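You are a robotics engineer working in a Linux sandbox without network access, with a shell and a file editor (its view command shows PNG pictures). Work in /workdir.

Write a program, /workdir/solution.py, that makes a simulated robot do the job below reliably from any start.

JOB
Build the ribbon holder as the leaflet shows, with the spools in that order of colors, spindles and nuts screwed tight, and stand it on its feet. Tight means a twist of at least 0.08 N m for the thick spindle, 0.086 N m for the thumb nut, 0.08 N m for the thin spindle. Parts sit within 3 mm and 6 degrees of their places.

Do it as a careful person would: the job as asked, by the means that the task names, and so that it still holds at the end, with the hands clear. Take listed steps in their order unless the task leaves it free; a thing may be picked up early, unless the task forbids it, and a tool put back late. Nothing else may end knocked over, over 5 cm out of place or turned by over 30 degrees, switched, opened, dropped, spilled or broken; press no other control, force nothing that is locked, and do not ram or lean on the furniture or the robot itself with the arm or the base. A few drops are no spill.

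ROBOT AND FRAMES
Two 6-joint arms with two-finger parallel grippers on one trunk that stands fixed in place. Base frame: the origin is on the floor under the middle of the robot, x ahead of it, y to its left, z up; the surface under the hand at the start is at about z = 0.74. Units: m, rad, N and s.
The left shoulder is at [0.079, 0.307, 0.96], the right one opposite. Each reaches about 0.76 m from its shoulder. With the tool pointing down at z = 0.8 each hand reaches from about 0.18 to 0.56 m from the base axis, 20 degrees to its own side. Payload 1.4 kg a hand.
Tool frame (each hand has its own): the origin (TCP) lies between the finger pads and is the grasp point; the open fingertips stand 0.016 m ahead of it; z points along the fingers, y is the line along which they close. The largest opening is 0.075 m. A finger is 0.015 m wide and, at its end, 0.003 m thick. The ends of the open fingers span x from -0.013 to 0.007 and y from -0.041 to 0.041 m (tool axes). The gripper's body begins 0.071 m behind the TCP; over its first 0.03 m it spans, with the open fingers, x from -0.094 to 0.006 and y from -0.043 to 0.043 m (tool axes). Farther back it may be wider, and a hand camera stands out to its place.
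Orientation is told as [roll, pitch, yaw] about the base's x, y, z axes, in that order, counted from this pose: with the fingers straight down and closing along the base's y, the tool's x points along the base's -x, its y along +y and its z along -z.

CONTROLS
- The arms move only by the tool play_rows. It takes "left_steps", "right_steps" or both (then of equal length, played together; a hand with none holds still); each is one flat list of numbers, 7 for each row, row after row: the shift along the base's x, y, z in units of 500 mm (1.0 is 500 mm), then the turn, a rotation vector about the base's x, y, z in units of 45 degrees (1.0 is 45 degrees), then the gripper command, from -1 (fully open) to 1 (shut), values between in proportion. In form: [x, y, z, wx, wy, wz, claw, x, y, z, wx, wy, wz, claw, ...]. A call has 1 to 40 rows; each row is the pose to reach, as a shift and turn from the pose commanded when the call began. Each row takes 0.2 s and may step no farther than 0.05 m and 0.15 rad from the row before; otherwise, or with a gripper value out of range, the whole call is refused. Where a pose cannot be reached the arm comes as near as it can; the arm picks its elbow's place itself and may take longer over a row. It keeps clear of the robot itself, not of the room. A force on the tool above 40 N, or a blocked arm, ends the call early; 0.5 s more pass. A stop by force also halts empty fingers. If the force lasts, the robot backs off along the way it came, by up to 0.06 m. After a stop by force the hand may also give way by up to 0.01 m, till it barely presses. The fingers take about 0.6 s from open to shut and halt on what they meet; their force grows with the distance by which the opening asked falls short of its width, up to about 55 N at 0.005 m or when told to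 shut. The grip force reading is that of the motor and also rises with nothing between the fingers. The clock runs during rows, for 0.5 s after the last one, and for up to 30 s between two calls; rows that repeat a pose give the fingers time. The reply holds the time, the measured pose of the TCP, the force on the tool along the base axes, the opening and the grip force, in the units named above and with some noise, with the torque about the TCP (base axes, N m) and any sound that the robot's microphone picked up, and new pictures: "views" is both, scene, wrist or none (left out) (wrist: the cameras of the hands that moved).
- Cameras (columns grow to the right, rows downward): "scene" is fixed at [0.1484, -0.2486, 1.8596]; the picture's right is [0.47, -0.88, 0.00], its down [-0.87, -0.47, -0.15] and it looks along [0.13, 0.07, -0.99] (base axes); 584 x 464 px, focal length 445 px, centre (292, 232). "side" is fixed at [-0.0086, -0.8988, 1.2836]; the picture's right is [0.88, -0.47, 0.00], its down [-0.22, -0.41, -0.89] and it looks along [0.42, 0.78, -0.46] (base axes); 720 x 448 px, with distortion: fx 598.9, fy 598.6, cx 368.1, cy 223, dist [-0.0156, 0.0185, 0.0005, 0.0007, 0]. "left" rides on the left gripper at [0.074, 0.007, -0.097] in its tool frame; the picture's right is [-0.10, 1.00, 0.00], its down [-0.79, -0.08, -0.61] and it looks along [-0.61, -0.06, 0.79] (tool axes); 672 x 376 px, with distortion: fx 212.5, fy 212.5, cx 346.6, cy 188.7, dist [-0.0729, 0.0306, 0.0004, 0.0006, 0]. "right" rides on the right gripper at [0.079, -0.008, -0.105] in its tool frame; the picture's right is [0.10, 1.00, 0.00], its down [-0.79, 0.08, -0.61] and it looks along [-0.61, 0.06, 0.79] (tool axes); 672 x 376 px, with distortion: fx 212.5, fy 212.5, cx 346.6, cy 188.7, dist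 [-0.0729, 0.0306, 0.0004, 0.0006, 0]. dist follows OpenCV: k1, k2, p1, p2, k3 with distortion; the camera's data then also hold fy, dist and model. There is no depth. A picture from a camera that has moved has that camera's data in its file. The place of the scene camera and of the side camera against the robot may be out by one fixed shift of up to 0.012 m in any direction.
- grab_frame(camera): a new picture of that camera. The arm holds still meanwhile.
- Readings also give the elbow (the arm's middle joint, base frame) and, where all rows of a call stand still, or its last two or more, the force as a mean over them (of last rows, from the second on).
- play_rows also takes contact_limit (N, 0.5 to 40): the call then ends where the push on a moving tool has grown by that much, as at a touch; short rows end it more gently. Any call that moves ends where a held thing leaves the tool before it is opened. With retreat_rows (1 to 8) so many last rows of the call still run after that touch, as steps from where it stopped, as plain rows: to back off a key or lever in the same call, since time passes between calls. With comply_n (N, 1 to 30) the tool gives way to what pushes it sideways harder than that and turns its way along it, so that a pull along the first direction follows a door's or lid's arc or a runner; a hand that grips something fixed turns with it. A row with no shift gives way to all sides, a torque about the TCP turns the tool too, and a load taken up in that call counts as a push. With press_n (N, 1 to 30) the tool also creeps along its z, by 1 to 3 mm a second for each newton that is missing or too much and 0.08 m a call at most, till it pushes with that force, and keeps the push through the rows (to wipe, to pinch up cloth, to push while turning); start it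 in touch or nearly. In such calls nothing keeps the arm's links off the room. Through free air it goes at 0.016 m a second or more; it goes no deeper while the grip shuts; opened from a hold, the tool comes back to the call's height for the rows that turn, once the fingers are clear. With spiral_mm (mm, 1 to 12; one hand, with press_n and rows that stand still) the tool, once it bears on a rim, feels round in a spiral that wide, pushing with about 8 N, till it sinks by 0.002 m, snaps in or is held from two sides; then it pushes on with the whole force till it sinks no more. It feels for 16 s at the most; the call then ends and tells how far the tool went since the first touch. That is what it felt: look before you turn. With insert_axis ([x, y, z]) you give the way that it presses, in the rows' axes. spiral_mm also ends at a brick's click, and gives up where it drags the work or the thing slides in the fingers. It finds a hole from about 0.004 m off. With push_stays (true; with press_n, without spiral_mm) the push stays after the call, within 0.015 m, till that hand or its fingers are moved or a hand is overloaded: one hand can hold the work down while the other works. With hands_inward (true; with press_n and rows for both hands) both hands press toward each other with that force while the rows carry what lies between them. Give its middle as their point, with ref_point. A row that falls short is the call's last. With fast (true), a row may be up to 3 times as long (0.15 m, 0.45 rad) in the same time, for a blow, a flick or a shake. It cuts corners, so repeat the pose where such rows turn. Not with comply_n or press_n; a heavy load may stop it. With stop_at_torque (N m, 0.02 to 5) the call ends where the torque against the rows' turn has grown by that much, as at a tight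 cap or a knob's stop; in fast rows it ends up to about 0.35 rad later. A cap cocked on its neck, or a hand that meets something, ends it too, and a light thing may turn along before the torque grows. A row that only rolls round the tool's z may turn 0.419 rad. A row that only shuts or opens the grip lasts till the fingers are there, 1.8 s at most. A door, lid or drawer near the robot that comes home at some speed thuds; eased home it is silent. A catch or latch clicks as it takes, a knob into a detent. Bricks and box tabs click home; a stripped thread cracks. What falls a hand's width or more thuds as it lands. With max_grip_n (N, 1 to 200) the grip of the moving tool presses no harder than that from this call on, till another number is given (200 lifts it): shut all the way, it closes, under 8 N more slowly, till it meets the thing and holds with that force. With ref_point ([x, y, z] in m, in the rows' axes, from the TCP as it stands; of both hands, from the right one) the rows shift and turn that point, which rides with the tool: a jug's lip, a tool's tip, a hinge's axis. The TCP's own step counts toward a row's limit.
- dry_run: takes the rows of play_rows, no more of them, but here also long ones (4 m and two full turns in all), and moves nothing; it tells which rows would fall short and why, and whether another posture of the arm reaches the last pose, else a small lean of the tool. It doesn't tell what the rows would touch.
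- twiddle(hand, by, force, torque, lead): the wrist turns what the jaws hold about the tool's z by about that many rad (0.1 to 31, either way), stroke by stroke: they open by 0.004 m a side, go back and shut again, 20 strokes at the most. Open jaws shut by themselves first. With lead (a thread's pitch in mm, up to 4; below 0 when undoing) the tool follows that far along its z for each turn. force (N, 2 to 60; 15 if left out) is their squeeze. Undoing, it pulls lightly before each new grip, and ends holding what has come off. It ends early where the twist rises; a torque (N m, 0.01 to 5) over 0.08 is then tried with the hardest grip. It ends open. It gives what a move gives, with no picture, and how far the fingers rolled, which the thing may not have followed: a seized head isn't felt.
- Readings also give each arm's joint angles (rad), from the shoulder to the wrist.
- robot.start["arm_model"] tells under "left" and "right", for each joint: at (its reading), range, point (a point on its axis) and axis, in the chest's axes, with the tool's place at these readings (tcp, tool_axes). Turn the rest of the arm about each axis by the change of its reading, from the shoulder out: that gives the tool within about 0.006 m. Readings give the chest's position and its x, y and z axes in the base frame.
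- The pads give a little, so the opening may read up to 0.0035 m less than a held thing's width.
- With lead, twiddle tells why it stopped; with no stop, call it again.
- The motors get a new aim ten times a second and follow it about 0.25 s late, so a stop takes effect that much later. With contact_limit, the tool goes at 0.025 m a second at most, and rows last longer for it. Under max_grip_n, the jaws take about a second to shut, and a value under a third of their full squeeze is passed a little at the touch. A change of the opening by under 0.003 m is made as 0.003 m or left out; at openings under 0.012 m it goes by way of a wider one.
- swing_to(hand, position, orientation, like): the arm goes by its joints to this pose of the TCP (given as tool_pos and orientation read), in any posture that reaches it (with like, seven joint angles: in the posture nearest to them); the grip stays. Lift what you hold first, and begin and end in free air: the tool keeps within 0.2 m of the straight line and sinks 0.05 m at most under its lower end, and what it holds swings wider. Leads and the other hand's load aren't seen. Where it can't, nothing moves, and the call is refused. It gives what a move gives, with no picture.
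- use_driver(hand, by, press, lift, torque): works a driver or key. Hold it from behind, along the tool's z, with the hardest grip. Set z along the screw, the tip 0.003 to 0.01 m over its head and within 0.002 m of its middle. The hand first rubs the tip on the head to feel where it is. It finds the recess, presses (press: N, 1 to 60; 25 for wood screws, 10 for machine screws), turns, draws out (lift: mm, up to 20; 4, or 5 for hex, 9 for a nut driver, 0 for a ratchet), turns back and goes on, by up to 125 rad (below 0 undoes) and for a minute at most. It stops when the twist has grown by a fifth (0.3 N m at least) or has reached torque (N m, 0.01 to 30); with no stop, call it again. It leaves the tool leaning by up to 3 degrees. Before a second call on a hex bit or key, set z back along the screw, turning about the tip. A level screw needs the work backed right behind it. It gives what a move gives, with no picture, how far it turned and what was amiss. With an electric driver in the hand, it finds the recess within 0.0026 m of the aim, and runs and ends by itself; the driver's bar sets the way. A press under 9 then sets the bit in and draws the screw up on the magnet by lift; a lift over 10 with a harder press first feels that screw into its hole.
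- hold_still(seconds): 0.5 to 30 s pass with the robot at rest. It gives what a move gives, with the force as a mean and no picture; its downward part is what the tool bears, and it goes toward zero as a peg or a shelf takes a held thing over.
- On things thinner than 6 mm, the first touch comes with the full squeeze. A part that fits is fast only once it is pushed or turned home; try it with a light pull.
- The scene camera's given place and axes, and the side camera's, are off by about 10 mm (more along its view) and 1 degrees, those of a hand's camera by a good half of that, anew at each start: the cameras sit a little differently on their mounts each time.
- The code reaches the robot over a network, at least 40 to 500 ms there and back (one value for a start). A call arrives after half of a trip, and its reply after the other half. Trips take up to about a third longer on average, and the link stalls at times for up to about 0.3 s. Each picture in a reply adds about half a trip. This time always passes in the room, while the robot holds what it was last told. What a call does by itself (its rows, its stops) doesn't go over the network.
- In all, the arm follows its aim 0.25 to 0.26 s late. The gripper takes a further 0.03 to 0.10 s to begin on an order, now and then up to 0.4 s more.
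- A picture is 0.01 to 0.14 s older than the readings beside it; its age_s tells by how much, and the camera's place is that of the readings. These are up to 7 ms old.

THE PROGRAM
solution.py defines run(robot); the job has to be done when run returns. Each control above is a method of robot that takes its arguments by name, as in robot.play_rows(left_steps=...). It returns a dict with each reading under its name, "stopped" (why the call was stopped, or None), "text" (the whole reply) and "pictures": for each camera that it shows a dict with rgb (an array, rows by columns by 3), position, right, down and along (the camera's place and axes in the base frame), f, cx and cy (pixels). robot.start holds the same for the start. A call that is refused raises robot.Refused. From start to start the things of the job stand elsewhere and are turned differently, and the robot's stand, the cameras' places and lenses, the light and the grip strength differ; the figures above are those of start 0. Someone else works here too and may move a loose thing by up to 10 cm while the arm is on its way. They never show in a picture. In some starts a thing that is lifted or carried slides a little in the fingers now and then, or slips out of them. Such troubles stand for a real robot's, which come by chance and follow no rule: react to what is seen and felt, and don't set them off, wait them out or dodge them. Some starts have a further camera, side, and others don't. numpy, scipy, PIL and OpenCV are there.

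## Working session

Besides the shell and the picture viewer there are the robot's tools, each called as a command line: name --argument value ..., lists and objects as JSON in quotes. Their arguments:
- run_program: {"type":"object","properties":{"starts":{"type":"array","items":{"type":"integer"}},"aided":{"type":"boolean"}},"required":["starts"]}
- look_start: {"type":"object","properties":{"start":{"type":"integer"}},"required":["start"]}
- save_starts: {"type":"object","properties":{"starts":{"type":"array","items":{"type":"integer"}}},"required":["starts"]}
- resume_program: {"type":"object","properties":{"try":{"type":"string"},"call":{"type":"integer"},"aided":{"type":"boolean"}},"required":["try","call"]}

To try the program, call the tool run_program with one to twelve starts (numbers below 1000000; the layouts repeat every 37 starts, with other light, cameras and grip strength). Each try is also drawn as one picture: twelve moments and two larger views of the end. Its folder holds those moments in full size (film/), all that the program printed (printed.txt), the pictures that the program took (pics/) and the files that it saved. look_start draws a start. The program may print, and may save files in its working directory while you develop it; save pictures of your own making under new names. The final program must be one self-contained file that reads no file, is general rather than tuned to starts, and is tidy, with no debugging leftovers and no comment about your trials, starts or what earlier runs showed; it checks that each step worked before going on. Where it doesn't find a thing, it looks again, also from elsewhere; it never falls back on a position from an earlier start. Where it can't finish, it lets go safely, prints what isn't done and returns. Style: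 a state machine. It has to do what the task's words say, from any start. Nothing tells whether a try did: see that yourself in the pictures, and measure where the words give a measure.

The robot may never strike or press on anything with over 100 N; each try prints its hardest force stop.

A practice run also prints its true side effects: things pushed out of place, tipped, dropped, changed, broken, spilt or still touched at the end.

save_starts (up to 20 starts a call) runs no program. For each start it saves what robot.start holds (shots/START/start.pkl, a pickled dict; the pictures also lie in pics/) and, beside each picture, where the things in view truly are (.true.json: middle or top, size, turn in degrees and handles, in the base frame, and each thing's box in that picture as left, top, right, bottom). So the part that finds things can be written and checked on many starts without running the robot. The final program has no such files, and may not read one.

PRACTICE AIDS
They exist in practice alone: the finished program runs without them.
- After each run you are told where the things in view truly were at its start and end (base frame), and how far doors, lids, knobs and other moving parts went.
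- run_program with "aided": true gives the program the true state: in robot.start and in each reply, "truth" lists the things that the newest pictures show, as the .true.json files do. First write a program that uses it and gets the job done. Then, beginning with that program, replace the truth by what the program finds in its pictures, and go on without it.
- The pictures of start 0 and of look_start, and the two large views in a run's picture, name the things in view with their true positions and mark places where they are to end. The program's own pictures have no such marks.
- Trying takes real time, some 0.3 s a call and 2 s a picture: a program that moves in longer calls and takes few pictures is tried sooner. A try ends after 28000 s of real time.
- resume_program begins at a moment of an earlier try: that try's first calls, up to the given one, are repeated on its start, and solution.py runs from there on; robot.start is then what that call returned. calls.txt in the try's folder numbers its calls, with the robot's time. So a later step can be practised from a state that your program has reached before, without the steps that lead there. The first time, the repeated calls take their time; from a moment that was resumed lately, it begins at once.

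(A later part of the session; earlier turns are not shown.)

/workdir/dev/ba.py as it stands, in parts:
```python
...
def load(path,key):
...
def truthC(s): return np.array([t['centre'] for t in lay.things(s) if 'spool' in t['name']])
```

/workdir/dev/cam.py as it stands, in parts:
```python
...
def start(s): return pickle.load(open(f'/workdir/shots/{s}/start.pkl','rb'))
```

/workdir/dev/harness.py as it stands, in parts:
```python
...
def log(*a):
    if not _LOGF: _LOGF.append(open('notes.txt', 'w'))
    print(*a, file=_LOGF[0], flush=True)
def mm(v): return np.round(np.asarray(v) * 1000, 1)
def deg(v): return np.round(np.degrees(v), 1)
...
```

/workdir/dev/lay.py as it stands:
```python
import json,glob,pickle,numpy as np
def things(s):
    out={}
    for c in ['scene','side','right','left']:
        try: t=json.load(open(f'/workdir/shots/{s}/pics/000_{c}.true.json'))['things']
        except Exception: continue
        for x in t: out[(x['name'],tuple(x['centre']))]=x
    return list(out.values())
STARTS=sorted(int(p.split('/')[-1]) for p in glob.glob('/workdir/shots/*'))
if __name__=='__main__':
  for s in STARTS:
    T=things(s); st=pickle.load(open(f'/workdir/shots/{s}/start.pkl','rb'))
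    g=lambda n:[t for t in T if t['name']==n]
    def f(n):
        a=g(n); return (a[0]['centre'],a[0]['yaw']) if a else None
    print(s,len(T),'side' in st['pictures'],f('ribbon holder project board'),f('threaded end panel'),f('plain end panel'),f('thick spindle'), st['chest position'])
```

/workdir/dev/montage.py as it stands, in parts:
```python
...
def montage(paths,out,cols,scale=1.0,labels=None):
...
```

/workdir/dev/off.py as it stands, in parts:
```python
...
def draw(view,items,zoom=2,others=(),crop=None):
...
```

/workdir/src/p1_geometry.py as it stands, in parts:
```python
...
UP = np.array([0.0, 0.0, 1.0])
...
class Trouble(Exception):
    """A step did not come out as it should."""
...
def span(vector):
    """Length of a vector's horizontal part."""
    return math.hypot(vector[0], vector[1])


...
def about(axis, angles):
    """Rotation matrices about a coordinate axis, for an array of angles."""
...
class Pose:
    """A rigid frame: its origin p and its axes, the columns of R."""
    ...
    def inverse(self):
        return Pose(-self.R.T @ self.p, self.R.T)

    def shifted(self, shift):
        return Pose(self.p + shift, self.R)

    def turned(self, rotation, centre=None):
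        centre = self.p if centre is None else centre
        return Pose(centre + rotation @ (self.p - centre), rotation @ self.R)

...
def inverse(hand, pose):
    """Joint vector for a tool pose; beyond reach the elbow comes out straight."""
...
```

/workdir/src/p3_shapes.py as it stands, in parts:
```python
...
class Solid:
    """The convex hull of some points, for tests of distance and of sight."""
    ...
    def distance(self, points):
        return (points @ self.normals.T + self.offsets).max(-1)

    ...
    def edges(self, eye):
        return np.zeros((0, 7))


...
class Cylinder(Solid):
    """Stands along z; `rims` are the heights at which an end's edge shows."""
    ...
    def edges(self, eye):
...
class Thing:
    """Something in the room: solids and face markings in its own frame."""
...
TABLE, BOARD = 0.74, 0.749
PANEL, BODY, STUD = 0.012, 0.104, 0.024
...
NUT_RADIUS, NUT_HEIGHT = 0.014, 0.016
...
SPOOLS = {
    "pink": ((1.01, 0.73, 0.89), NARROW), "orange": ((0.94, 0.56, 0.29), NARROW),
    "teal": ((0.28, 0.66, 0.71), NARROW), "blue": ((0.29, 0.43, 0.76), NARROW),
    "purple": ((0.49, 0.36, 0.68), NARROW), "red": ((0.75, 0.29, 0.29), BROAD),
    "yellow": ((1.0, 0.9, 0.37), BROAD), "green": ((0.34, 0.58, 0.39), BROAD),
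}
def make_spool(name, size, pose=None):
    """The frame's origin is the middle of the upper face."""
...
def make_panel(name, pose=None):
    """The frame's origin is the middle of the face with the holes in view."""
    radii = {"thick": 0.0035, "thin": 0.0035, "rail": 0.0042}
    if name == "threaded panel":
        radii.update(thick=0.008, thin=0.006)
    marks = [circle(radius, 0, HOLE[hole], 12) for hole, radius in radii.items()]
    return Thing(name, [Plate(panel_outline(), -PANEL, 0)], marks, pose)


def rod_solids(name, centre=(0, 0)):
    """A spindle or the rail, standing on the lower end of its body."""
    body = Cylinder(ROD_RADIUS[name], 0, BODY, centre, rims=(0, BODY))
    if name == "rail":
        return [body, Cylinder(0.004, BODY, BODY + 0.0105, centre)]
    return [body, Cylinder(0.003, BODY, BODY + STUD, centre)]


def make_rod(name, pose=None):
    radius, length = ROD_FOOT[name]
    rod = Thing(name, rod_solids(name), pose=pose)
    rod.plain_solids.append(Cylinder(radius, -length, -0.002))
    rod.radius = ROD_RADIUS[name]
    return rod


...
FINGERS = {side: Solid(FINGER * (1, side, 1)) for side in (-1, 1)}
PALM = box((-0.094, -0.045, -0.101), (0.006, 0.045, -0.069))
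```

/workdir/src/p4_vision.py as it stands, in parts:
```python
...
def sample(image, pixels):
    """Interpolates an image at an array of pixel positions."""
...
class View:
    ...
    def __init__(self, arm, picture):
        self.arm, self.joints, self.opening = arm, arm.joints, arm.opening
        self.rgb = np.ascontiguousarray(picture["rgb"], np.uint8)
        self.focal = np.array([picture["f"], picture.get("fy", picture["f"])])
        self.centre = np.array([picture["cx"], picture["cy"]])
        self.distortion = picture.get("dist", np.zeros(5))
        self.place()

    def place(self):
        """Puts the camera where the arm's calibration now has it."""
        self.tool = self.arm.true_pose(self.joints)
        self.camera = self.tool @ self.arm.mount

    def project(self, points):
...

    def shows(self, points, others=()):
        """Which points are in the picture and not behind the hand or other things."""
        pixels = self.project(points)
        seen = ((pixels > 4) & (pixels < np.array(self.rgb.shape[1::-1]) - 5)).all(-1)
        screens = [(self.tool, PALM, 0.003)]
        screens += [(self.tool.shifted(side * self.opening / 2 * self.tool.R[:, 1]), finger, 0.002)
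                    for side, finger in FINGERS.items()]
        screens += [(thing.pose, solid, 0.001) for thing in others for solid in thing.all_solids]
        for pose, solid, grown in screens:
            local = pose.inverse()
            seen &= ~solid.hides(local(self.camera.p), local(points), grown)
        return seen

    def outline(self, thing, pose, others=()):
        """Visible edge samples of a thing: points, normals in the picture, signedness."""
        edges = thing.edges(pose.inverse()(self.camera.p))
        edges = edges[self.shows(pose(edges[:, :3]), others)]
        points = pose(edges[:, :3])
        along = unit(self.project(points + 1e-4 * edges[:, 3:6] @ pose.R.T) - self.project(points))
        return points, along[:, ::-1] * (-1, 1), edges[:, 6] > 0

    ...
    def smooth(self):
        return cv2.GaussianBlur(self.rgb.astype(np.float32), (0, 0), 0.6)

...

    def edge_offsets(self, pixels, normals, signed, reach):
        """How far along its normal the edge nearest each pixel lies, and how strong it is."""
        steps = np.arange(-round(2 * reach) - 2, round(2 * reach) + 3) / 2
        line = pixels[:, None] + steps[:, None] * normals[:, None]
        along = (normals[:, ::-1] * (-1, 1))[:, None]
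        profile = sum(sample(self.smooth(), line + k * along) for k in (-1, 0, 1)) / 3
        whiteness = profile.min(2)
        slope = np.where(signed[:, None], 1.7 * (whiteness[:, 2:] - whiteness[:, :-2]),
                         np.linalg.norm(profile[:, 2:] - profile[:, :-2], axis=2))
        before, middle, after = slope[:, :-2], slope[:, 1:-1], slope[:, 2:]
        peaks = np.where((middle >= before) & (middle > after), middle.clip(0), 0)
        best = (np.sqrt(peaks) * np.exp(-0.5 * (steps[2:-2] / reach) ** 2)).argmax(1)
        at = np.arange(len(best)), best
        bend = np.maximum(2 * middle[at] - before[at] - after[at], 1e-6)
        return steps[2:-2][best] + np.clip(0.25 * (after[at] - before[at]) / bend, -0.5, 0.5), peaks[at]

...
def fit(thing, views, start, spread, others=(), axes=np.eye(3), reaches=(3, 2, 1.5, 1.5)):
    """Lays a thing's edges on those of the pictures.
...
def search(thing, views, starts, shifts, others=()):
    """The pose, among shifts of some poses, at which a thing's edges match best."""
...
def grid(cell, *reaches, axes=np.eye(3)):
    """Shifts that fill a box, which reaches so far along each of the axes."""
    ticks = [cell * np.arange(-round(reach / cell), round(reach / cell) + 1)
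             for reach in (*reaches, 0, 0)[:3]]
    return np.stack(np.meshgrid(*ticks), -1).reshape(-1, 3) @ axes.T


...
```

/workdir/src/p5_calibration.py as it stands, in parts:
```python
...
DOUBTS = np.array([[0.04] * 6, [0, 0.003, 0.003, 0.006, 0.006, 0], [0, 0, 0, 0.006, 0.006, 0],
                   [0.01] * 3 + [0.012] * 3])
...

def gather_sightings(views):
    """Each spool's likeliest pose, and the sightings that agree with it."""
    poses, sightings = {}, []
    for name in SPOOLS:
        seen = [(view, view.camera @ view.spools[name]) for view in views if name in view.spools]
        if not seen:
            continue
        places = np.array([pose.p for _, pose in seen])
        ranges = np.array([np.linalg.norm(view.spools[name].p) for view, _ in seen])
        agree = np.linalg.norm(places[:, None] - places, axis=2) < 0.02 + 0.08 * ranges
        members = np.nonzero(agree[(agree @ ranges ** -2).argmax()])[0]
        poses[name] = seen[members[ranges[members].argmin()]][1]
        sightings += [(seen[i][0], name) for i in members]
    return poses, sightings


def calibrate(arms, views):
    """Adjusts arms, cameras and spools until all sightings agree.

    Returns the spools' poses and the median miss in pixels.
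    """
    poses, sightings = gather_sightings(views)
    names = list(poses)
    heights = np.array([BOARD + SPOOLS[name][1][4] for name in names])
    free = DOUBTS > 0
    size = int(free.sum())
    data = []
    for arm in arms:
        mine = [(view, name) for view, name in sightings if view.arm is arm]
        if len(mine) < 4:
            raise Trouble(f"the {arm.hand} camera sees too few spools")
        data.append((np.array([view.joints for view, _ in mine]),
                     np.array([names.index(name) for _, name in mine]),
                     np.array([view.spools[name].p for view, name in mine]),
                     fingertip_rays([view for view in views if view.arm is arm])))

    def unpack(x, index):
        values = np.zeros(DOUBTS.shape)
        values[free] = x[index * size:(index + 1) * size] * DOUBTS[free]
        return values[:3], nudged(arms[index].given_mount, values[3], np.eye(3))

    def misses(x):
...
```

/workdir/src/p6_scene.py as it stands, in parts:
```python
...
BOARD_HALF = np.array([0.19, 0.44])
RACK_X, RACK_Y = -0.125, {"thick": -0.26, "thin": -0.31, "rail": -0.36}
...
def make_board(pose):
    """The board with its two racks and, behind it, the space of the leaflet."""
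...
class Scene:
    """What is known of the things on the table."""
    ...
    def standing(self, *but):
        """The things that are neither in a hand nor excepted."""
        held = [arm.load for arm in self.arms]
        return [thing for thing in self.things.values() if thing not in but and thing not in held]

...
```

run_program --starts '[3,8,11,55]' --aided true

```text
start 3: the program ran to its end; ended at 96 s after 34 calls; force stops 0; side effects: none; picture: runs/010_start3/film.png
truly, at the start (base frame, m): threaded end panel middle [0.48, 0.088, 0.755], turned -91.0 degrees; broad ribbon spool middle [0.296, 0.289, 0.763], turned -30.0 degrees; broad ribbon spool middle [0.437, 0.229, 0.765], turned -107.0 degrees; broad ribbon spool middle [0.638, 0.235, 0.765], turned 128.0 degrees; narrow ribbon spool middle [0.318, 0.127, 0.759], turned 36.0 degrees; narrow ribbon spool middle [0.39, 0.51, 0.759], turned -117.0 degrees; narrow ribbon spool middle [0.63, 0.354, 0.759], turned -14.0 degrees; narrow ribbon spool middle [0.388, 0.312, 0.759], turned 97.0 degrees; narrow ribbon spool middle [0.543, 0.279, 0.759], turned -140.0 degrees; cross rail middle [0.365, -0.271, 0.815], turned -91.0 degrees; plain end panel middle [0.496, -0.212, 0.794], turned -91.0 degrees; thick spindle middle [0.366, -0.171, 0.822], turned -91.0 degrees; thumb nut middle [0.422, -0.228, 0.757], turned -26.0 degrees; thin spindle middle [0.366, -0.221, 0.822], turned -91.0 degrees; thumb nut middle [0.291, -0.237, 0.751], turned 126.0 degrees; ribbon holder project board middle [0.495, 0.088, 0.752], turned -91.0 degrees
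truly, at the end (base frame, m): threaded end panel middle [0.48, 0.088, 0.755], turned -91.0 degrees; broad ribbon spool middle [0.296, 0.289, 0.763], turned -30.0 degrees; broad ribbon spool middle [0.437, 0.229, 0.765], turned -107.0 degrees; broad ribbon spool middle [0.638, 0.235, 0.765], turned 128.0 degrees; narrow ribbon spool middle [0.318, 0.127, 0.759], turned 36.0 degrees; narrow ribbon spool middle [0.39, 0.51, 0.759], turned -117.0 degrees; narrow ribbon spool middle [0.63, 0.354, 0.759], turned -14.0 degrees; narrow ribbon spool middle [0.388, 0.312, 0.759], turned 97.0 degrees; narrow ribbon spool middle [0.543, 0.279, 0.759], turned -140.0 degrees; cross rail middle [0.365, -0.271, 0.815], turned -91.0 degrees; plain end panel middle [0.496, -0.212, 0.794], turned -91.0 degrees; thick spindle middle [0.366, -0.171, 0.822], turned -91.0 degrees; thumb nut middle [0.422, -0.228, 0.757], turned -26.0 degrees; thin spindle middle [0.366, -0.221, 0.822], turned -91.0 degrees; thumb nut middle [0.291, -0.237, 0.751], turned 126.0 degrees

start 8: the program ran to its end; ended at 94 s after 34 calls; force stops 0; side effects: none; picture: runs/010_start8/film.png
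truly, at the start (base frame, m): threaded end panel middle [0.537, 0.069, 0.755], turned -91.0 degrees; broad ribbon spool middle [0.589, 0.364, 0.765], turned -166.0 degrees; broad ribbon spool middle [0.63, 0.057, 0.765], turned -180.0 degrees; broad ribbon spool middle [0.474, 0.214, 0.765], turned 2.0 degrees; narrow ribbon spool middle [0.676, 0.28, 0.759], turned 131.0 degrees; narrow ribbon spool middle [0.388, 0.151, 0.759], turned 87.0 degrees; narrow ribbon spool middle [0.701, 0.114, 0.759], turned 165.0 degrees; narrow ribbon spool middle [0.374, 0.371, 0.759], turned 164.0 degrees; narrow ribbon spool middle [0.449, 0.352, 0.759], turned 7.0 degrees; cross rail middle [0.422, -0.29, 0.815], turned -91.0 degrees; plain end panel middle [0.553, -0.232, 0.794], turned -91.0 degrees; thick spindle middle [0.423, -0.19, 0.822], turned -91.0 degrees; thumb nut middle [0.469, -0.379, 0.752], turned -20.0 degrees; thin spindle middle [0.422, -0.24, 0.822], turned -91.0 degrees; thumb nut middle [0.336, -0.052, 0.748], turned 17.0 degrees; ribbon holder project board middle [0.552, 0.068, 0.752], turned -91.0 degrees
truly, at the end (base frame, m): threaded end panel middle [0.537, 0.069, 0.755], turned -91.0 degrees; broad ribbon spool middle [0.589, 0.364, 0.765], turned -166.0 degrees; broad ribbon spool middle [0.63, 0.057, 0.765], turned -180.0 degrees; broad ribbon spool middle [0.474, 0.214, 0.765], turned 2.0 degrees; narrow ribbon spool middle [0.676, 0.28, 0.759], turned 131.0 degrees; narrow ribbon spool middle [0.388, 0.151, 0.759], turned 87.0 degrees; narrow ribbon spool middle [0.701, 0.114, 0.759], turned 165.0 degrees; narrow ribbon spool middle [0.374, 0.371, 0.759], turned 164.0 degrees; narrow ribbon spool middle [0.449, 0.352, 0.759], turned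 7.0 degrees; cross rail middle [0.422, -0.29, 0.815], turned -91.0 degrees; plain end panel middle [0.553, -0.232, 0.794], turned -91.0 degrees; thick spindle middle [0.423, -0.19, 0.822], turned -91.0 degrees; thumb nut middle [0.469, -0.379, 0.752], turned -20.0 degrees; thin spindle middle [0.422, -0.24, 0.822], turned -91.0 degrees; thumb nut middle [0.336, -0.052, 0.748], turned 17.0 degrees

start 11: the program ran to its end; ended at 94 s after 34 calls; force stops 0; side effects: none; picture: runs/010_start11/film.png
truly, at the start (base frame, m): threaded end panel middle [0.417, -0.192, 0.755], turned -88.0 degrees; broad ribbon spool middle [0.498, 0.033, 0.765], turned -7.0 degrees; broad ribbon spool middle [0.311, -0.156, 0.765], turned -95.0 degrees; broad ribbon spool middle [0.548, 0.128, 0.765], turned 19.0 degrees; narrow ribbon spool middle [0.568, -0.186, 0.759], turned -153.0 degrees; narrow ribbon spool middle [0.365, -0.042, 0.759], turned 1.0 degrees; narrow ribbon spool middle [0.496, 0.211, 0.759], turned 15.0 degrees; narrow ribbon spool middle [0.259, 0.084, 0.759], turned -53.0 degrees; narrow ribbon spool middle [0.272, -0.014, 0.759], turned -34.0 degrees; cross rail middle [0.322, -0.557, 0.815], turned -88.0 degrees; plain end panel middle [0.45, -0.491, 0.794], turned -88.0 degrees; thick spindle middle [0.318, -0.457, 0.822], turned -88.0 degrees; thumb nut middle [0.415, -0.545, 0.757], turned 79.0 degrees; thin spindle middle [0.32, -0.507, 0.822], turned -88.0 degrees; thumb nut middle [0.286, -0.355, 0.757], turned -173.0 degrees; ribbon holder project board middle [0.432, -0.192, 0.752], turned -88.0 degrees
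truly, at the end (base frame, m): threaded end panel middle [0.417, -0.192, 0.755], turned -88.0 degrees; broad ribbon spool middle [0.498, 0.033, 0.765], turned -7.0 degrees; broad ribbon spool middle [0.311, -0.156, 0.765], turned -95.0 degrees; broad ribbon spool middle [0.548, 0.128, 0.765], turned 19.0 degrees; narrow ribbon spool middle [0.568, -0.186, 0.759], turned -153.0 degrees; narrow ribbon spool middle [0.365, -0.042, 0.759], turned 1.0 degrees; narrow ribbon spool middle [0.496, 0.211, 0.759], turned 15.0 degrees; narrow ribbon spool middle [0.259, 0.084, 0.759], turned -53.0 degrees; narrow ribbon spool middle [0.272, -0.014, 0.759], turned -34.0 degrees; cross rail middle [0.322, -0.557, 0.815], turned -88.0 degrees; plain end panel middle [0.45, -0.491, 0.794], turned -88.0 degrees; thick spindle middle [0.318, -0.457, 0.822], turned -88.0 degrees; thumb nut middle [0.415, -0.545, 0.757], turned 79.0 degrees; thin spindle middle [0.32, -0.507, 0.822], turned -88.0 degrees; thumb nut middle [0.286, -0.355, 0.757], turned -173.0 degrees; ribbon holder project board middle [0.432, -0.192, 0.752], turned -88.0 degrees

start 55: the program ran to its end; ended at 104 s after 34 calls; force stops 0; side effects: none; picture: runs/010_start55/film.png
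truly, at the start (base frame, m): threaded end panel middle [0.367, 0.042, 0.755], turned -93.0 degrees; broad ribbon spool middle [0.459, 0.437, 0.765], turned -46.0 degrees; broad ribbon spool middle [0.493, 0.219, 0.765], turned 55.0 degrees; broad ribbon spool middle [0.445, 0.311, 0.765], turned 11.0 degrees; narrow ribbon spool middle [0.205, -0.011, 0.759], turned -118.0 degrees; narrow ribbon spool middle [0.276, 0.37, 0.759], turned 121.0 degrees; narrow ribbon spool middle [0.356, 0.205, 0.759], turned 169.0 degrees; narrow ribbon spool middle [0.245, 0.264, 0.759], turned 20.0 degrees; narrow ribbon spool middle [0.362, 0.418, 0.759], turned 42.0 degrees; cross rail middle [0.238, -0.312, 0.815], turned -93.0 degrees; plain end panel middle [0.371, -0.259, 0.794], turned -93.0 degrees; thick spindle middle [0.244, -0.212, 0.822], turned -93.0 degrees; thumb nut middle [0.269, 0.132, 0.757], turned 15.0 degrees; thin spindle middle [0.239, -0.252, 0.822], turned -93.0 degrees; thumb nut middle [0.531, 0.077, 0.757], turned -37.0 degrees; ribbon holder project board middle [0.382, 0.041, 0.752], turned -93.0 degrees
truly, at the end (base frame, m): threaded end panel middle [0.367, 0.042, 0.755], turned -93.0 degrees; broad ribbon spool middle [0.459, 0.437, 0.765], turned -46.0 degrees; broad ribbon spool middle [0.493, 0.219, 0.765], turned 55.0 degrees; broad ribbon spool middle [0.445, 0.311, 0.765], turned 11.0 degrees; narrow ribbon spool middle [0.205, -0.011, 0.759], turned -118.0 degrees; narrow ribbon spool middle [0.276, 0.37, 0.759], turned 121.0 degrees; narrow ribbon spool middle [0.356, 0.205, 0.759], turned 169.0 degrees; narrow ribbon spool middle [0.245, 0.264, 0.759], turned 20.0 degrees; narrow ribbon spool middle [0.362, 0.418, 0.759],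 turned 42.0 degrees; cross rail middle [0.238, -0.312, 0.815], turned -93.0 degrees; plain end panel middle [0.371, -0.259, 0.794], turned -93.0 degrees; thick spindle middle [0.244, -0.212, 0.822], turned -93.0 degrees; thumb nut middle [0.269, 0.132, 0.757], turned 15.0 degrees; thin spindle middle [0.239, -0.252, 0.822], turned -93.0 degrees; thumb nut middle [0.531, 0.077, 0.757], turned -37.0 degrees
```

```bash
cd /workdir/src && python3 - <<'E'
s=open('p4_vision.py').read()
a=s.index('    def shows(');b=s.index('        screens += [(thing.pose')
s=s[:a]+'''    def hand_solids(self):
        return [(self.tool, PALM)] + [
            (self.tool.shifted(side * self.opening / 2 * self.tool.R[:, 1]), finger)
            for side, finger in FINGERS.items()]

    def shows(self, points, others=()):
        """Which points are in the picture and not behind the hand or other things."""
        pixels = self.project(points)
        seen = ((pixels > 4) & (pixels < np.array(self.rgb.shape[1::-1]) - 5)).all(-1)
        screens = [(pose, solid, 0.002) for pose, solid in self.hand_solids()]
'''+s[b:]
s=s.replace('''    def edge_offsets(''','''    @functools.lru_cache(maxsize=32)
    def warmth(self):
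        """Per pixel, how much more red than blue there is; NaN on the hand and the border."""
        image = np.log(self.smooth() + 8)
        warmth = image[..., 0] - image[..., 2]
        hidden = np.pad(np.zeros(np.array(warmth.shape) - 2, np.uint8), 1, constant_values=1)
        for pose, solid in self.hand_solids():
            hull = cv2.convexHull(self.project(pose(solid.corners)).round().astype(np.int32))
            cv2.fillConvexPoly(hidden, hull, 1)
        hidden = cv2.dilate(hidden, np.ones((7, 7), np.uint8)) > 0
        return np.where(hidden, np.nan, warmth - np.percentile(warmth[~hidden], 35))

    def edge_offsets(''')
open('p4_vision.py','w').write(s)
E
cd ../dev; cat > /tmp/t.py <<'E'
sys_path=__import__('sys').path.insert(0,'/workdir/dev')
from ba import *
ims=[]
for s in (3,8,11,55):
    arms,V=load(f'/workdir/runs/010_start{s}/log.pkl',('b',s));P,med=calibrate(list(arms.values()),V)
    print(s,med,len(P),[len(v.spools) for v in V])
    W=V;t0=time.time()
    x,y=np.meshgrid(np.arange(0.15,0.8,0.003),np.arange(-0.72,0.45,0.003),indexing='ij')
    def layer(z):
        pts=np.dstack([x,y,np.full_like(x,z)])
        return np.array([np.where(np.linalg.norm(pts-v.camera.p,axis=2)<0.6,sample(v.warmth(),v.project(pts)),np.nan) for v in W])
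    w=np.nan_to_num(np.nanmedian(layer(0.761),0));ims.append(cv2.cvtColor((w*130).clip(0,255).astype(np.uint8)[::-1,::-1],8))
    for zs in ((0.79,0.81,0.83),(0.83,0.845,0.86)):
        B=np.concatenate([layer(z) for z in zs]);w=np.nan_to_num(np.nanmean(B.clip(0,0.4),0));ims.append(cv2.cvtColor((w*600).clip(0,255).astype(np.uint8)[::-1,::-1],8))
    print(time.time()-t0,len(W))
montage([np.ascontiguousarray(i) for i in ims],'/tmp/m.png',3,1.3)
montage([v.rgb[...,::-1].copy() for v in V[7:]+V[:5]],'/tmp/m2.png',4,0.55)
E
python3 -W ignore /tmp/t.py 2>&1
```

```text
3 0.2073199990373639 8 [4, 7, 7, 6, 3, 0, 0, 0, 0, 0, 0, 1, 1, 4]
1.0606281757354736 14
8 0.15975042006323206 8 [4, 4, 5, 6, 4, 1, 1, 0, 0, 0, 0, 2, 4, 4]
1.0993731021881104 14
11 0.30517403403474763 8 [0, 1, 5, 1, 7, 6, 4, 0, 4, 6, 1, 6, 5, 5]
1.0818657875061035 14
55 0.19761226259519735 8 [4, 5, 7, 5, 2, 1, 0, 0, 0, 0, 0, 0, 1, 3]
1.0922892093658447 14
```

View /tmp/m.png

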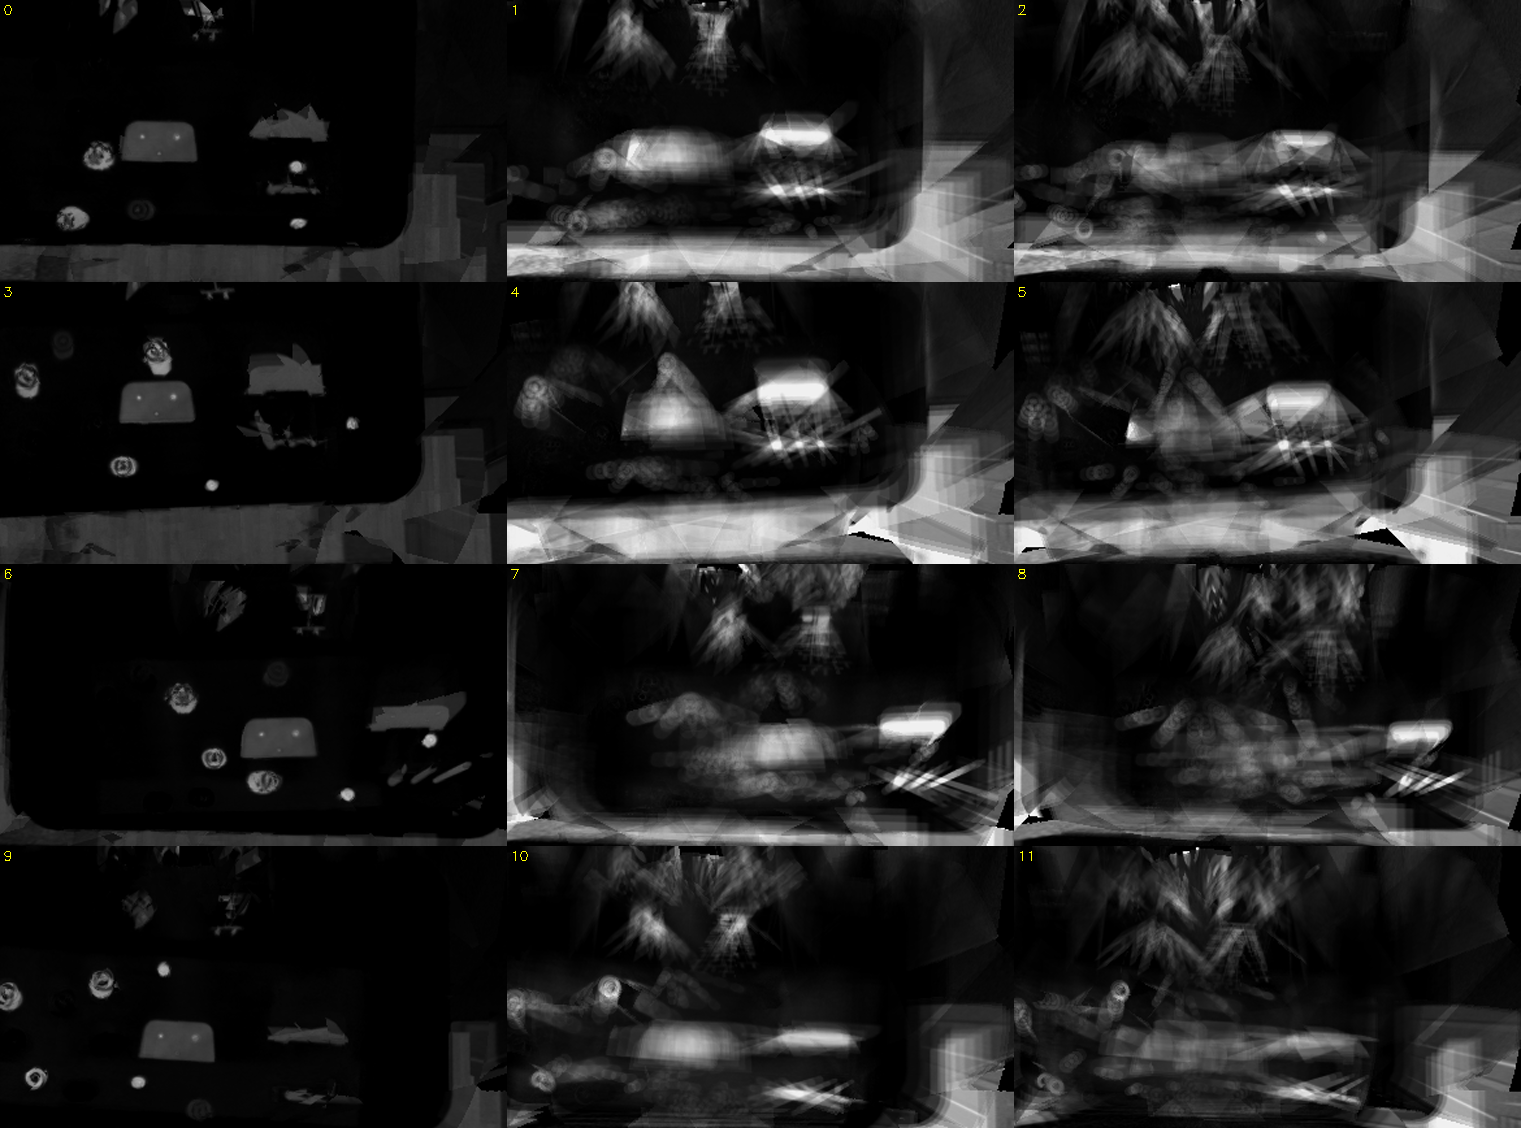

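View /tmp/m2.png

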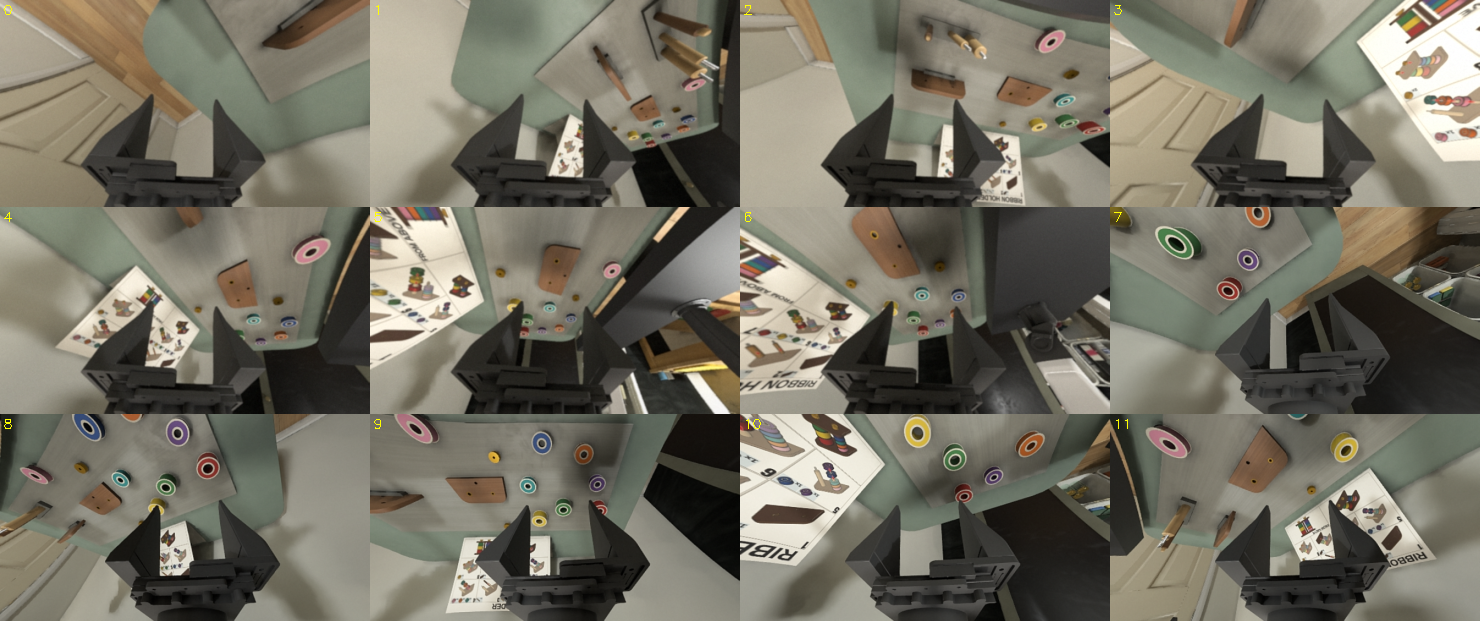

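```bash
cd /workdir/src && python3 - <<'E'
s=open('p4_vision.py').read()
a=s.index('    @functools.lru_cache(maxsize=32)\n    def warmth');b=s.index('    def edge_offsets(')
s=s[:a]+'''    def warmth(self, others=()):
        """Per pixel, how much more red than blue there is; NaN where the table is hidden."""
        image = np.log(self.smooth() + 8)
        warmth = image[..., 0] - image[..., 2]
        hidden = np.pad(np.zeros(np.array(warmth.shape) - 2, np.uint8), 1, constant_values=1)
        screens = [(thing.pose, solid) for thing in others for solid in thing.all_solids]
        for pose, solid in self.hand_solids() + screens:
            corners = pose(solid.corners)
            if ((corners - self.camera.p) @ self.camera.axis).max() > 0:
                hull = cv2.convexHull(self.project(corners).round().astype(np.int32))
                cv2.fillConvexPoly(hidden, hull, 1)
        hidden = cv2.dilate(hidden, np.ones((7, 7), np.uint8)) > 0
        return np.where(hidden, np.nan, warmth - np.percentile(warmth[~hidden], 35))

'''+s[b:]
s+='''

MAP_CELL = 0.003
MAP = np.stack(np.meshgrid(np.arange(0.12, 0.85, MAP_CELL), np.arange(-0.78, 0.7, MAP_CELL),
                           indexing="ij"), -1)


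def warmth_map(views, heights, others=()):
    """The warmth of colour that the pictures agree on over the table, at some heights."""
    layers = []
    for view in views:
        warmth = view.warmth(others)
        for height in heights:
            points = np.dstack([MAP, np.full(MAP.shape[:2], height)])
            near = np.linalg.norm(points - view.camera.p, axis=2) < 0.6
            layers.append(np.where(near, sample(warmth, view.project(points)), np.nan))
    layers = np.sort(layers, axis=0)
    counts = np.isfinite(layers).sum(0)
    return np.nan_to_num(np.take_along_axis(layers, (0.4 * counts).astype(int)[None], 0)[0])


def footprints(warmth, solids, height, yaws, rim=0.012):
    """Where a map is warm within a cut through some solids and not around it.

    Yields level poses with their contrast, the best first.
    """
    middle = np.mean([solid.middle for solid in solids], 0) * (1, 1, 0)
    reach = max(span(solid.middle - middle) + solid.reach for solid in solids) + rim
    offsets = grid(MAP_CELL, reach, reach)
    side = round(math.sqrt(len(offsets)))
    contrasts = []
    for yaw in yaws:
        points = offsets @ about(2, yaw) + middle + height * UP
        gaps = np.min([solid.distance(points) for solid in solids], 0).reshape(side, side).T
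        inside, around = gaps < 0, (gaps > MAP_CELL) & (gaps < MAP_CELL + rim)
        contrasts.append(cv2.filter2D(warmth, -1, inside / inside.sum() - around / around.sum()))
    best, turns = np.max(contrasts, 0), np.argmax(contrasts, 0)
    peaks = best == cv2.dilate(best, np.ones((15, 15), np.uint8))
    for at in sorted(zip(*np.nonzero(peaks & (best > 0.05))), key=lambda at: -best[at]):
        axes = about(2, yaws[turns[at]])
        yield Pose(np.append(MAP[at], 0) - axes @ middle, axes), float(best[at])
'''
open('p4_vision.py','w').write(s)

s=open('p5_calibration.py').read()
a=s.index('def gather_sightings');b=s.index('    free = DOUBTS > 0')
s=s[:a]+'''def gather_sightings(views):
    """Each landmark's likeliest pose, and the sightings that agree with it."""
    poses, sightings = {}, []
    for name in sorted({name for view in views for name in view.marks}):
        seen = [(view, view.camera @ view.marks[name]) for view in views if name in view.marks]
        places = np.array([pose.p for _, pose in seen])
        ranges = np.array([np.linalg.norm(view.marks[name].p) for view, _ in seen])
        agree = np.linalg.norm(places[:, None] - places, axis=2) < 0.02 + 0.08 * ranges
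        members = np.nonzero(agree[(agree @ ranges ** -2).argmax()])[0]
        poses[name] = seen[members[ranges[members].argmin()]][1]
        sightings += [(seen[i][0], name) for i in members]
    return poses, sightings


def calibrate(arms, views):
    """Adjusts arms, cameras and landmarks until all sightings agree.

    The landmarks are the spools and points of the threaded panel. Returns
    their poses and the median miss in pixels.
    """
    poses, sightings = gather_sightings(views)
    if not poses:
        raise Trouble("no spool is to be seen")
    names = list(poses)
    heights = np.array([BOARD + (SPOOLS[name][1][4] if name in SPOOLS else PANEL) for name in names])
'''+s[b:]
s=s.replace('''        if len(mine) < 4:
            raise Trouble(f"the {arm.hand} camera sees too few spools")
''','')
s=s.replace("np.array([view.joints for view, _ in mine])","np.reshape([view.joints for view, _ in mine], (-1, 6))").replace("np.array([names.index(name) for _, name in mine])","np.array([names.index(name) for _, name in mine], int)").replace("np.array([view.spools[name].p for view, name in mine])","np.reshape([view.marks[name].p for view, name in mine], (-1, 3))")
open('p5_calibration.py','w').write(s)
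s=open('p4_vision.py').read()
s=s.replace("        self.place()\n\n    def place","        self.marks = {}\n        self.place()\n\n    def place")
open('p4_vision.py','w').write(s)
E
cat > p7_survey.py <<'E'

# ---------------------------------------------------------------------------
# Finding things
# ---------------------------------------------------------------------------

# Postures of the right arm, high over the table, from which to look first.
LOOKOUTS = np.array([
    (-0.75, 0.1, 1.8, 1.4, 0.1, -0.7), (-0.35, 0.45, 1.35, 1.45, 0.0, -1.2),
    (-0.1, -0.25, 2.0, 1.4, 0.0, 0.0), (0.15, 0.55, 1.2, 1.45, 0.15, 1.4),
    (0.45, 0.0, 1.85, 1.4, -0.15, 0.2), (0.6, 0.5, 1.15, 1.45, 0.0, -0.9),
    (0.95, 0.3, 1.5, 1.4, 0.0, 0.2)])
MIRROR = {"right": np.ones(6), "left": np.array([-1, 1, 1, 1, -1, -1])}
# How far a pose may be off: lying on the board, standing in a rack.
LYING = (0.01, 0.01, 0.001, 0.005, 0.005, 0.1)
STANDING = (0.01, 0.01, 0.001, 0.1, 0.1, 0.0)
PANEL_MARKS = {"panel 1": (-0.035, -0.07, 0), "panel 2": (-0.035, 0.07, 0), "panel 3": (0.035, 0, 0)}
# The plain panel in its rack, in the board's frame.
RACKED = Pose((0.011, -0.3, 0.045), [(0, 0, 1), (0, -1, 0), (1, 0, 0)])


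def nearest_views(views, thing, pose, count):
    """The views that show most of a thing, from closest by."""
    def worth(view):
        return len(view.outline(thing, pose)[0]) / np.linalg.norm(view.camera.p - pose.p)
    return sorted(views, key=worth)[-count:]


def pin_down(thing, views, start, reach, spread, others=(), yaws=(0.0,)):
    """A thing's pose within some reach of a guess, and the share of its edges met."""
    starts = [start.turned(about(2, yaw)) for yaw in yaws]
    pose, _ = search(thing, views, starts, grid(max(0.0015, reach / 20), reach, reach), others)
    pose, met, count = fit(thing, views, pose, spread, others)
    return pose, met * min(1.0, count / 24)


def find_flat_panel(panel, views):
    warmth = warmth_map(views, [BOARD + PANEL]).clip(0, 0.6)
    best = (0.0, None)
    for guess, _ in itertools.islice(footprints(
            warmth, panel.solids, -PANEL / 2, np.radians(np.arange(0, 360, 6))), 3):
        guess = guess.shifted((BOARD + PANEL) * UP)
        near = nearest_views(views, panel, guess, 3)
        for half_turn in (0, math.pi):
            pose, met = pin_down(panel, near, guess.turned(about(2, half_turn)), 0.012, LYING)
            best = max(best, (met, pose), key=lambda pair: pair[0])
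    return best[1] if best[0] > 0.4 else None


def make_stock():
    """The rods and the plain panel in their racks, as one thing in the board's frame."""
    solids = [solid for name, y in RACK_Y.items() for solid in rod_solids(name, (RACK_X, y))]
    stock = Thing("stock", solids + [Solid(RACKED(make_panel("plain panel").solids[0].corners))])
    return stock


def find_board(views):
    """The board's pose, from the wood that stands in its racks and from its edges."""
    warmth = warmth_map(views, BOARD + np.array([0.04, 0.06, 0.08])).clip(0, 0.4)
    stock, board = make_stock(), make_board(Pose())
    board.plain_solids = []
    best = (0.0, None)
    for guess, _ in itertools.islice(footprints(
            warmth, stock.solids, 0.06, np.radians(np.arange(-15, 16, 3))), 3):
        pose, met = pin_down(board, views, guess.shifted(BOARD * UP), 0.03, LYING,
                             yaws=np.radians(np.arange(-4, 4.1, 1)))
        best = max(best, (met, pose), key=lambda pair: pair[0])
    return best


def find_nuts(views, scene):
    """Poses of what looks like a thumb nut and is nothing else that is known."""
    known = [thing for thing in scene.standing() if thing.name != "nut"]
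    warmth = warmth_map(views, [BOARD + 0.011], known).clip(0.5, 1.3)
    found = []
    for pose, contrast in footprints(warmth, [Cylinder(0.012, -1e-3, 1e-3)], 0, [0.0], 0.009):
        pose = pose.shifted((BOARD + NUT_HEIGHT) * UP)
        on_table = (np.abs(scene.board.pose.inverse()(pose.p)[:2]) < BOARD_HALF + (0.04, 0.1)).all()
        apart = all(solid.distance(thing.pose.inverse()(pose.p - 0.008 * UP)) > 0.008
                    for thing in known for solid in thing.solids)
        if contrast > 0.2 and on_table and apart:
            found.append((pose, contrast))
    return found
E
cd ../dev; sed -i 's/v\.spools/v.marks/g' ba.py; cat >> ba.py <<'E'
def truth_frame(P,s):
    C=truthC(s)+[[0,0,SPOOLS[n][1][4]/2] for n in names];i=[k for k,n in enumerate(names) if n in P];A=C[i,:2];B=np.array([P[names[k]].p[:2] for k in i])
    a,b=A-A.mean(0),B-B.mean(0);th=np.arctan2((a[:,0]*b[:,1]-a[:,1]*b[:,0]).sum(),(a*b).sum());R=about(2,th)
    return Pose(np.r_[B.mean(0),0]-R@np.r_[A.mean(0),0],R)
E
cat > /tmp/t.py <<'E'
sys_path=__import__('sys').path.insert(0,'/workdir/dev')
from ba import *
ims=[]
for s in (3,8,11,55,1,14):
    arms,V=load(f'/workdir/runs/{"009" if s in (1,14) else "010"}_start{s}/log.pkl',('b',s));P,med=calibrate(list(arms.values()),V)
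    F=truth_frame(P,s);T={}
    for t in lay.things(s): T.setdefault(t['name'],[]).append(F(t['centre']))
    S=Scene(list(arms.values()));t0=time.time()
    for n in SPOOLS:
        if n in P: S.things[n]=make_spool(n,SPOOLS[n][1],P[n])
    panel=make_panel('threaded panel');panel.pose=find_flat_panel(panel,V);S.things['panel']=panel;t1=time.time()
    met,B=find_board(V);S.board=make_board(B);t2=time.time()
    S.things['plain']=make_panel('plain panel',B@RACKED)
    for n,y in RACK_Y.items(): S.things[n]=make_rod(n,B@Pose((RACK_X,y,0.014)))
    N=find_nuts(V,S);t3=time.time()
    print(s,'panel',mm(panel.pose.p-T['threaded end panel'][0]),deg(panel.pose.yaw-F.yaw),'board',round(met,2),mm(B.p-T.get('ribbon holder project board',[0])[0]),deg(B.yaw-F.yaw),'nuts',[(round(c,2),float(mm(min(span(p.p-t) for t in T['thumb nut'])))) for p,c in N],'t %.1f %.1f %.1f'%(t1-t0,t2-t1,t3-t2))
    print('    plain',mm(B.inverse()(T['plain end panel'][0])),'rods',[mm(B.inverse()(T[n][0])) for n in ('thick spindle','thin spindle','cross rail')])
    v=nearest_views(V,S.things['plain'],S.things['plain'].pose,2)[0];ims.append(draw(v,[(t,t.pose) for t in list(S.things.values())+[S.board]],1))
montage(ims,'/tmp/m.png',2,1)
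E
python3 -W ignore /tmp/t.py 2>&1
```

```text
3 panel [-2.1 -1.   6. ] -1.1 board 0.53 [ 0.4 -1.1 -2.8] -0.7 nuts [(0.63, 2.7), (0.52, 2.6)] t 1.3 12.8 0.3
    plain [   3.9 -299.    43.4] rods [array([-126.6, -259.7,   71.2]), array([-126. , -309.7,   70.9]), array([-126.4, -359.7,   63.7])]
8 panel [-0.3  0.2  6.4] -1.1 board 0.65 [ 1.   2.3 -6. ] -0.9 nuts [(0.59, 0.1), (0.51, 6.9)] t 1.1 12.3 0.3
    plain [   4.2 -302.2   47.8] rods [array([-126.5, -262.2,   75.3]), array([-126.8, -312.2,   75.2]), array([-126. , -362.2,   68.2])]
11 panel [0.9 1.5 5.2] 2.3 board 0.37 [-4.4 -4.3 -2.9] 2.5 nuts [(0.71, 7.0), (0.71, 3.8)] t 1.1 13.0 0.3
    plain [   9.2 -295.2   45.3] rods [array([-121.5, -255.5,   71.9]), array([-121.7, -305.6,   71.9]), array([-121.8, -355.6,   65. ])]
55 panel [-0.2  0.4  6.2] -3.1 board 0.46 [ 1.2 -1.6 -3.9] -3.0 nuts [(0.62, 2.8), (0.58, 1.2)] t 1.2 13.3 0.3
    plain [   3.  -298.8   45. ] rods [array([-126.7, -258.6,   71.4]), array([-129.6, -298.8,   71.3]), array([-127.3, -358.8,   64.1])]
1 panel [ 0.3 -2.2  4.7] -0.2 board 0.47 [-1.5 -0.6 -0.5] -0.5 nuts [(0.56, 6.0), (0.52, 3.5)] t 1.3 11.5 0.3
    plain [   9.7 -299.5   41.4] rods [array([-121. , -260.8,   68.1]), array([-120.5, -310.7,   67.9]), array([-120. , -360.7,   60.7])]
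14 panel [-1.3  2.   8.6] 1.3 board 0.42 [-1.8  9.1 -0.8] 1.8 nuts [(0.57, 2.7), (0.55, 2.4)] t 1.2 11.0 0.3
    plain [   4.2 -309.5   42.4] rods [array([-126. , -269.4,   68.4]), array([-125.6, -319.4,   68.3]), array([-126.1, -369.4,   61.2])]
```

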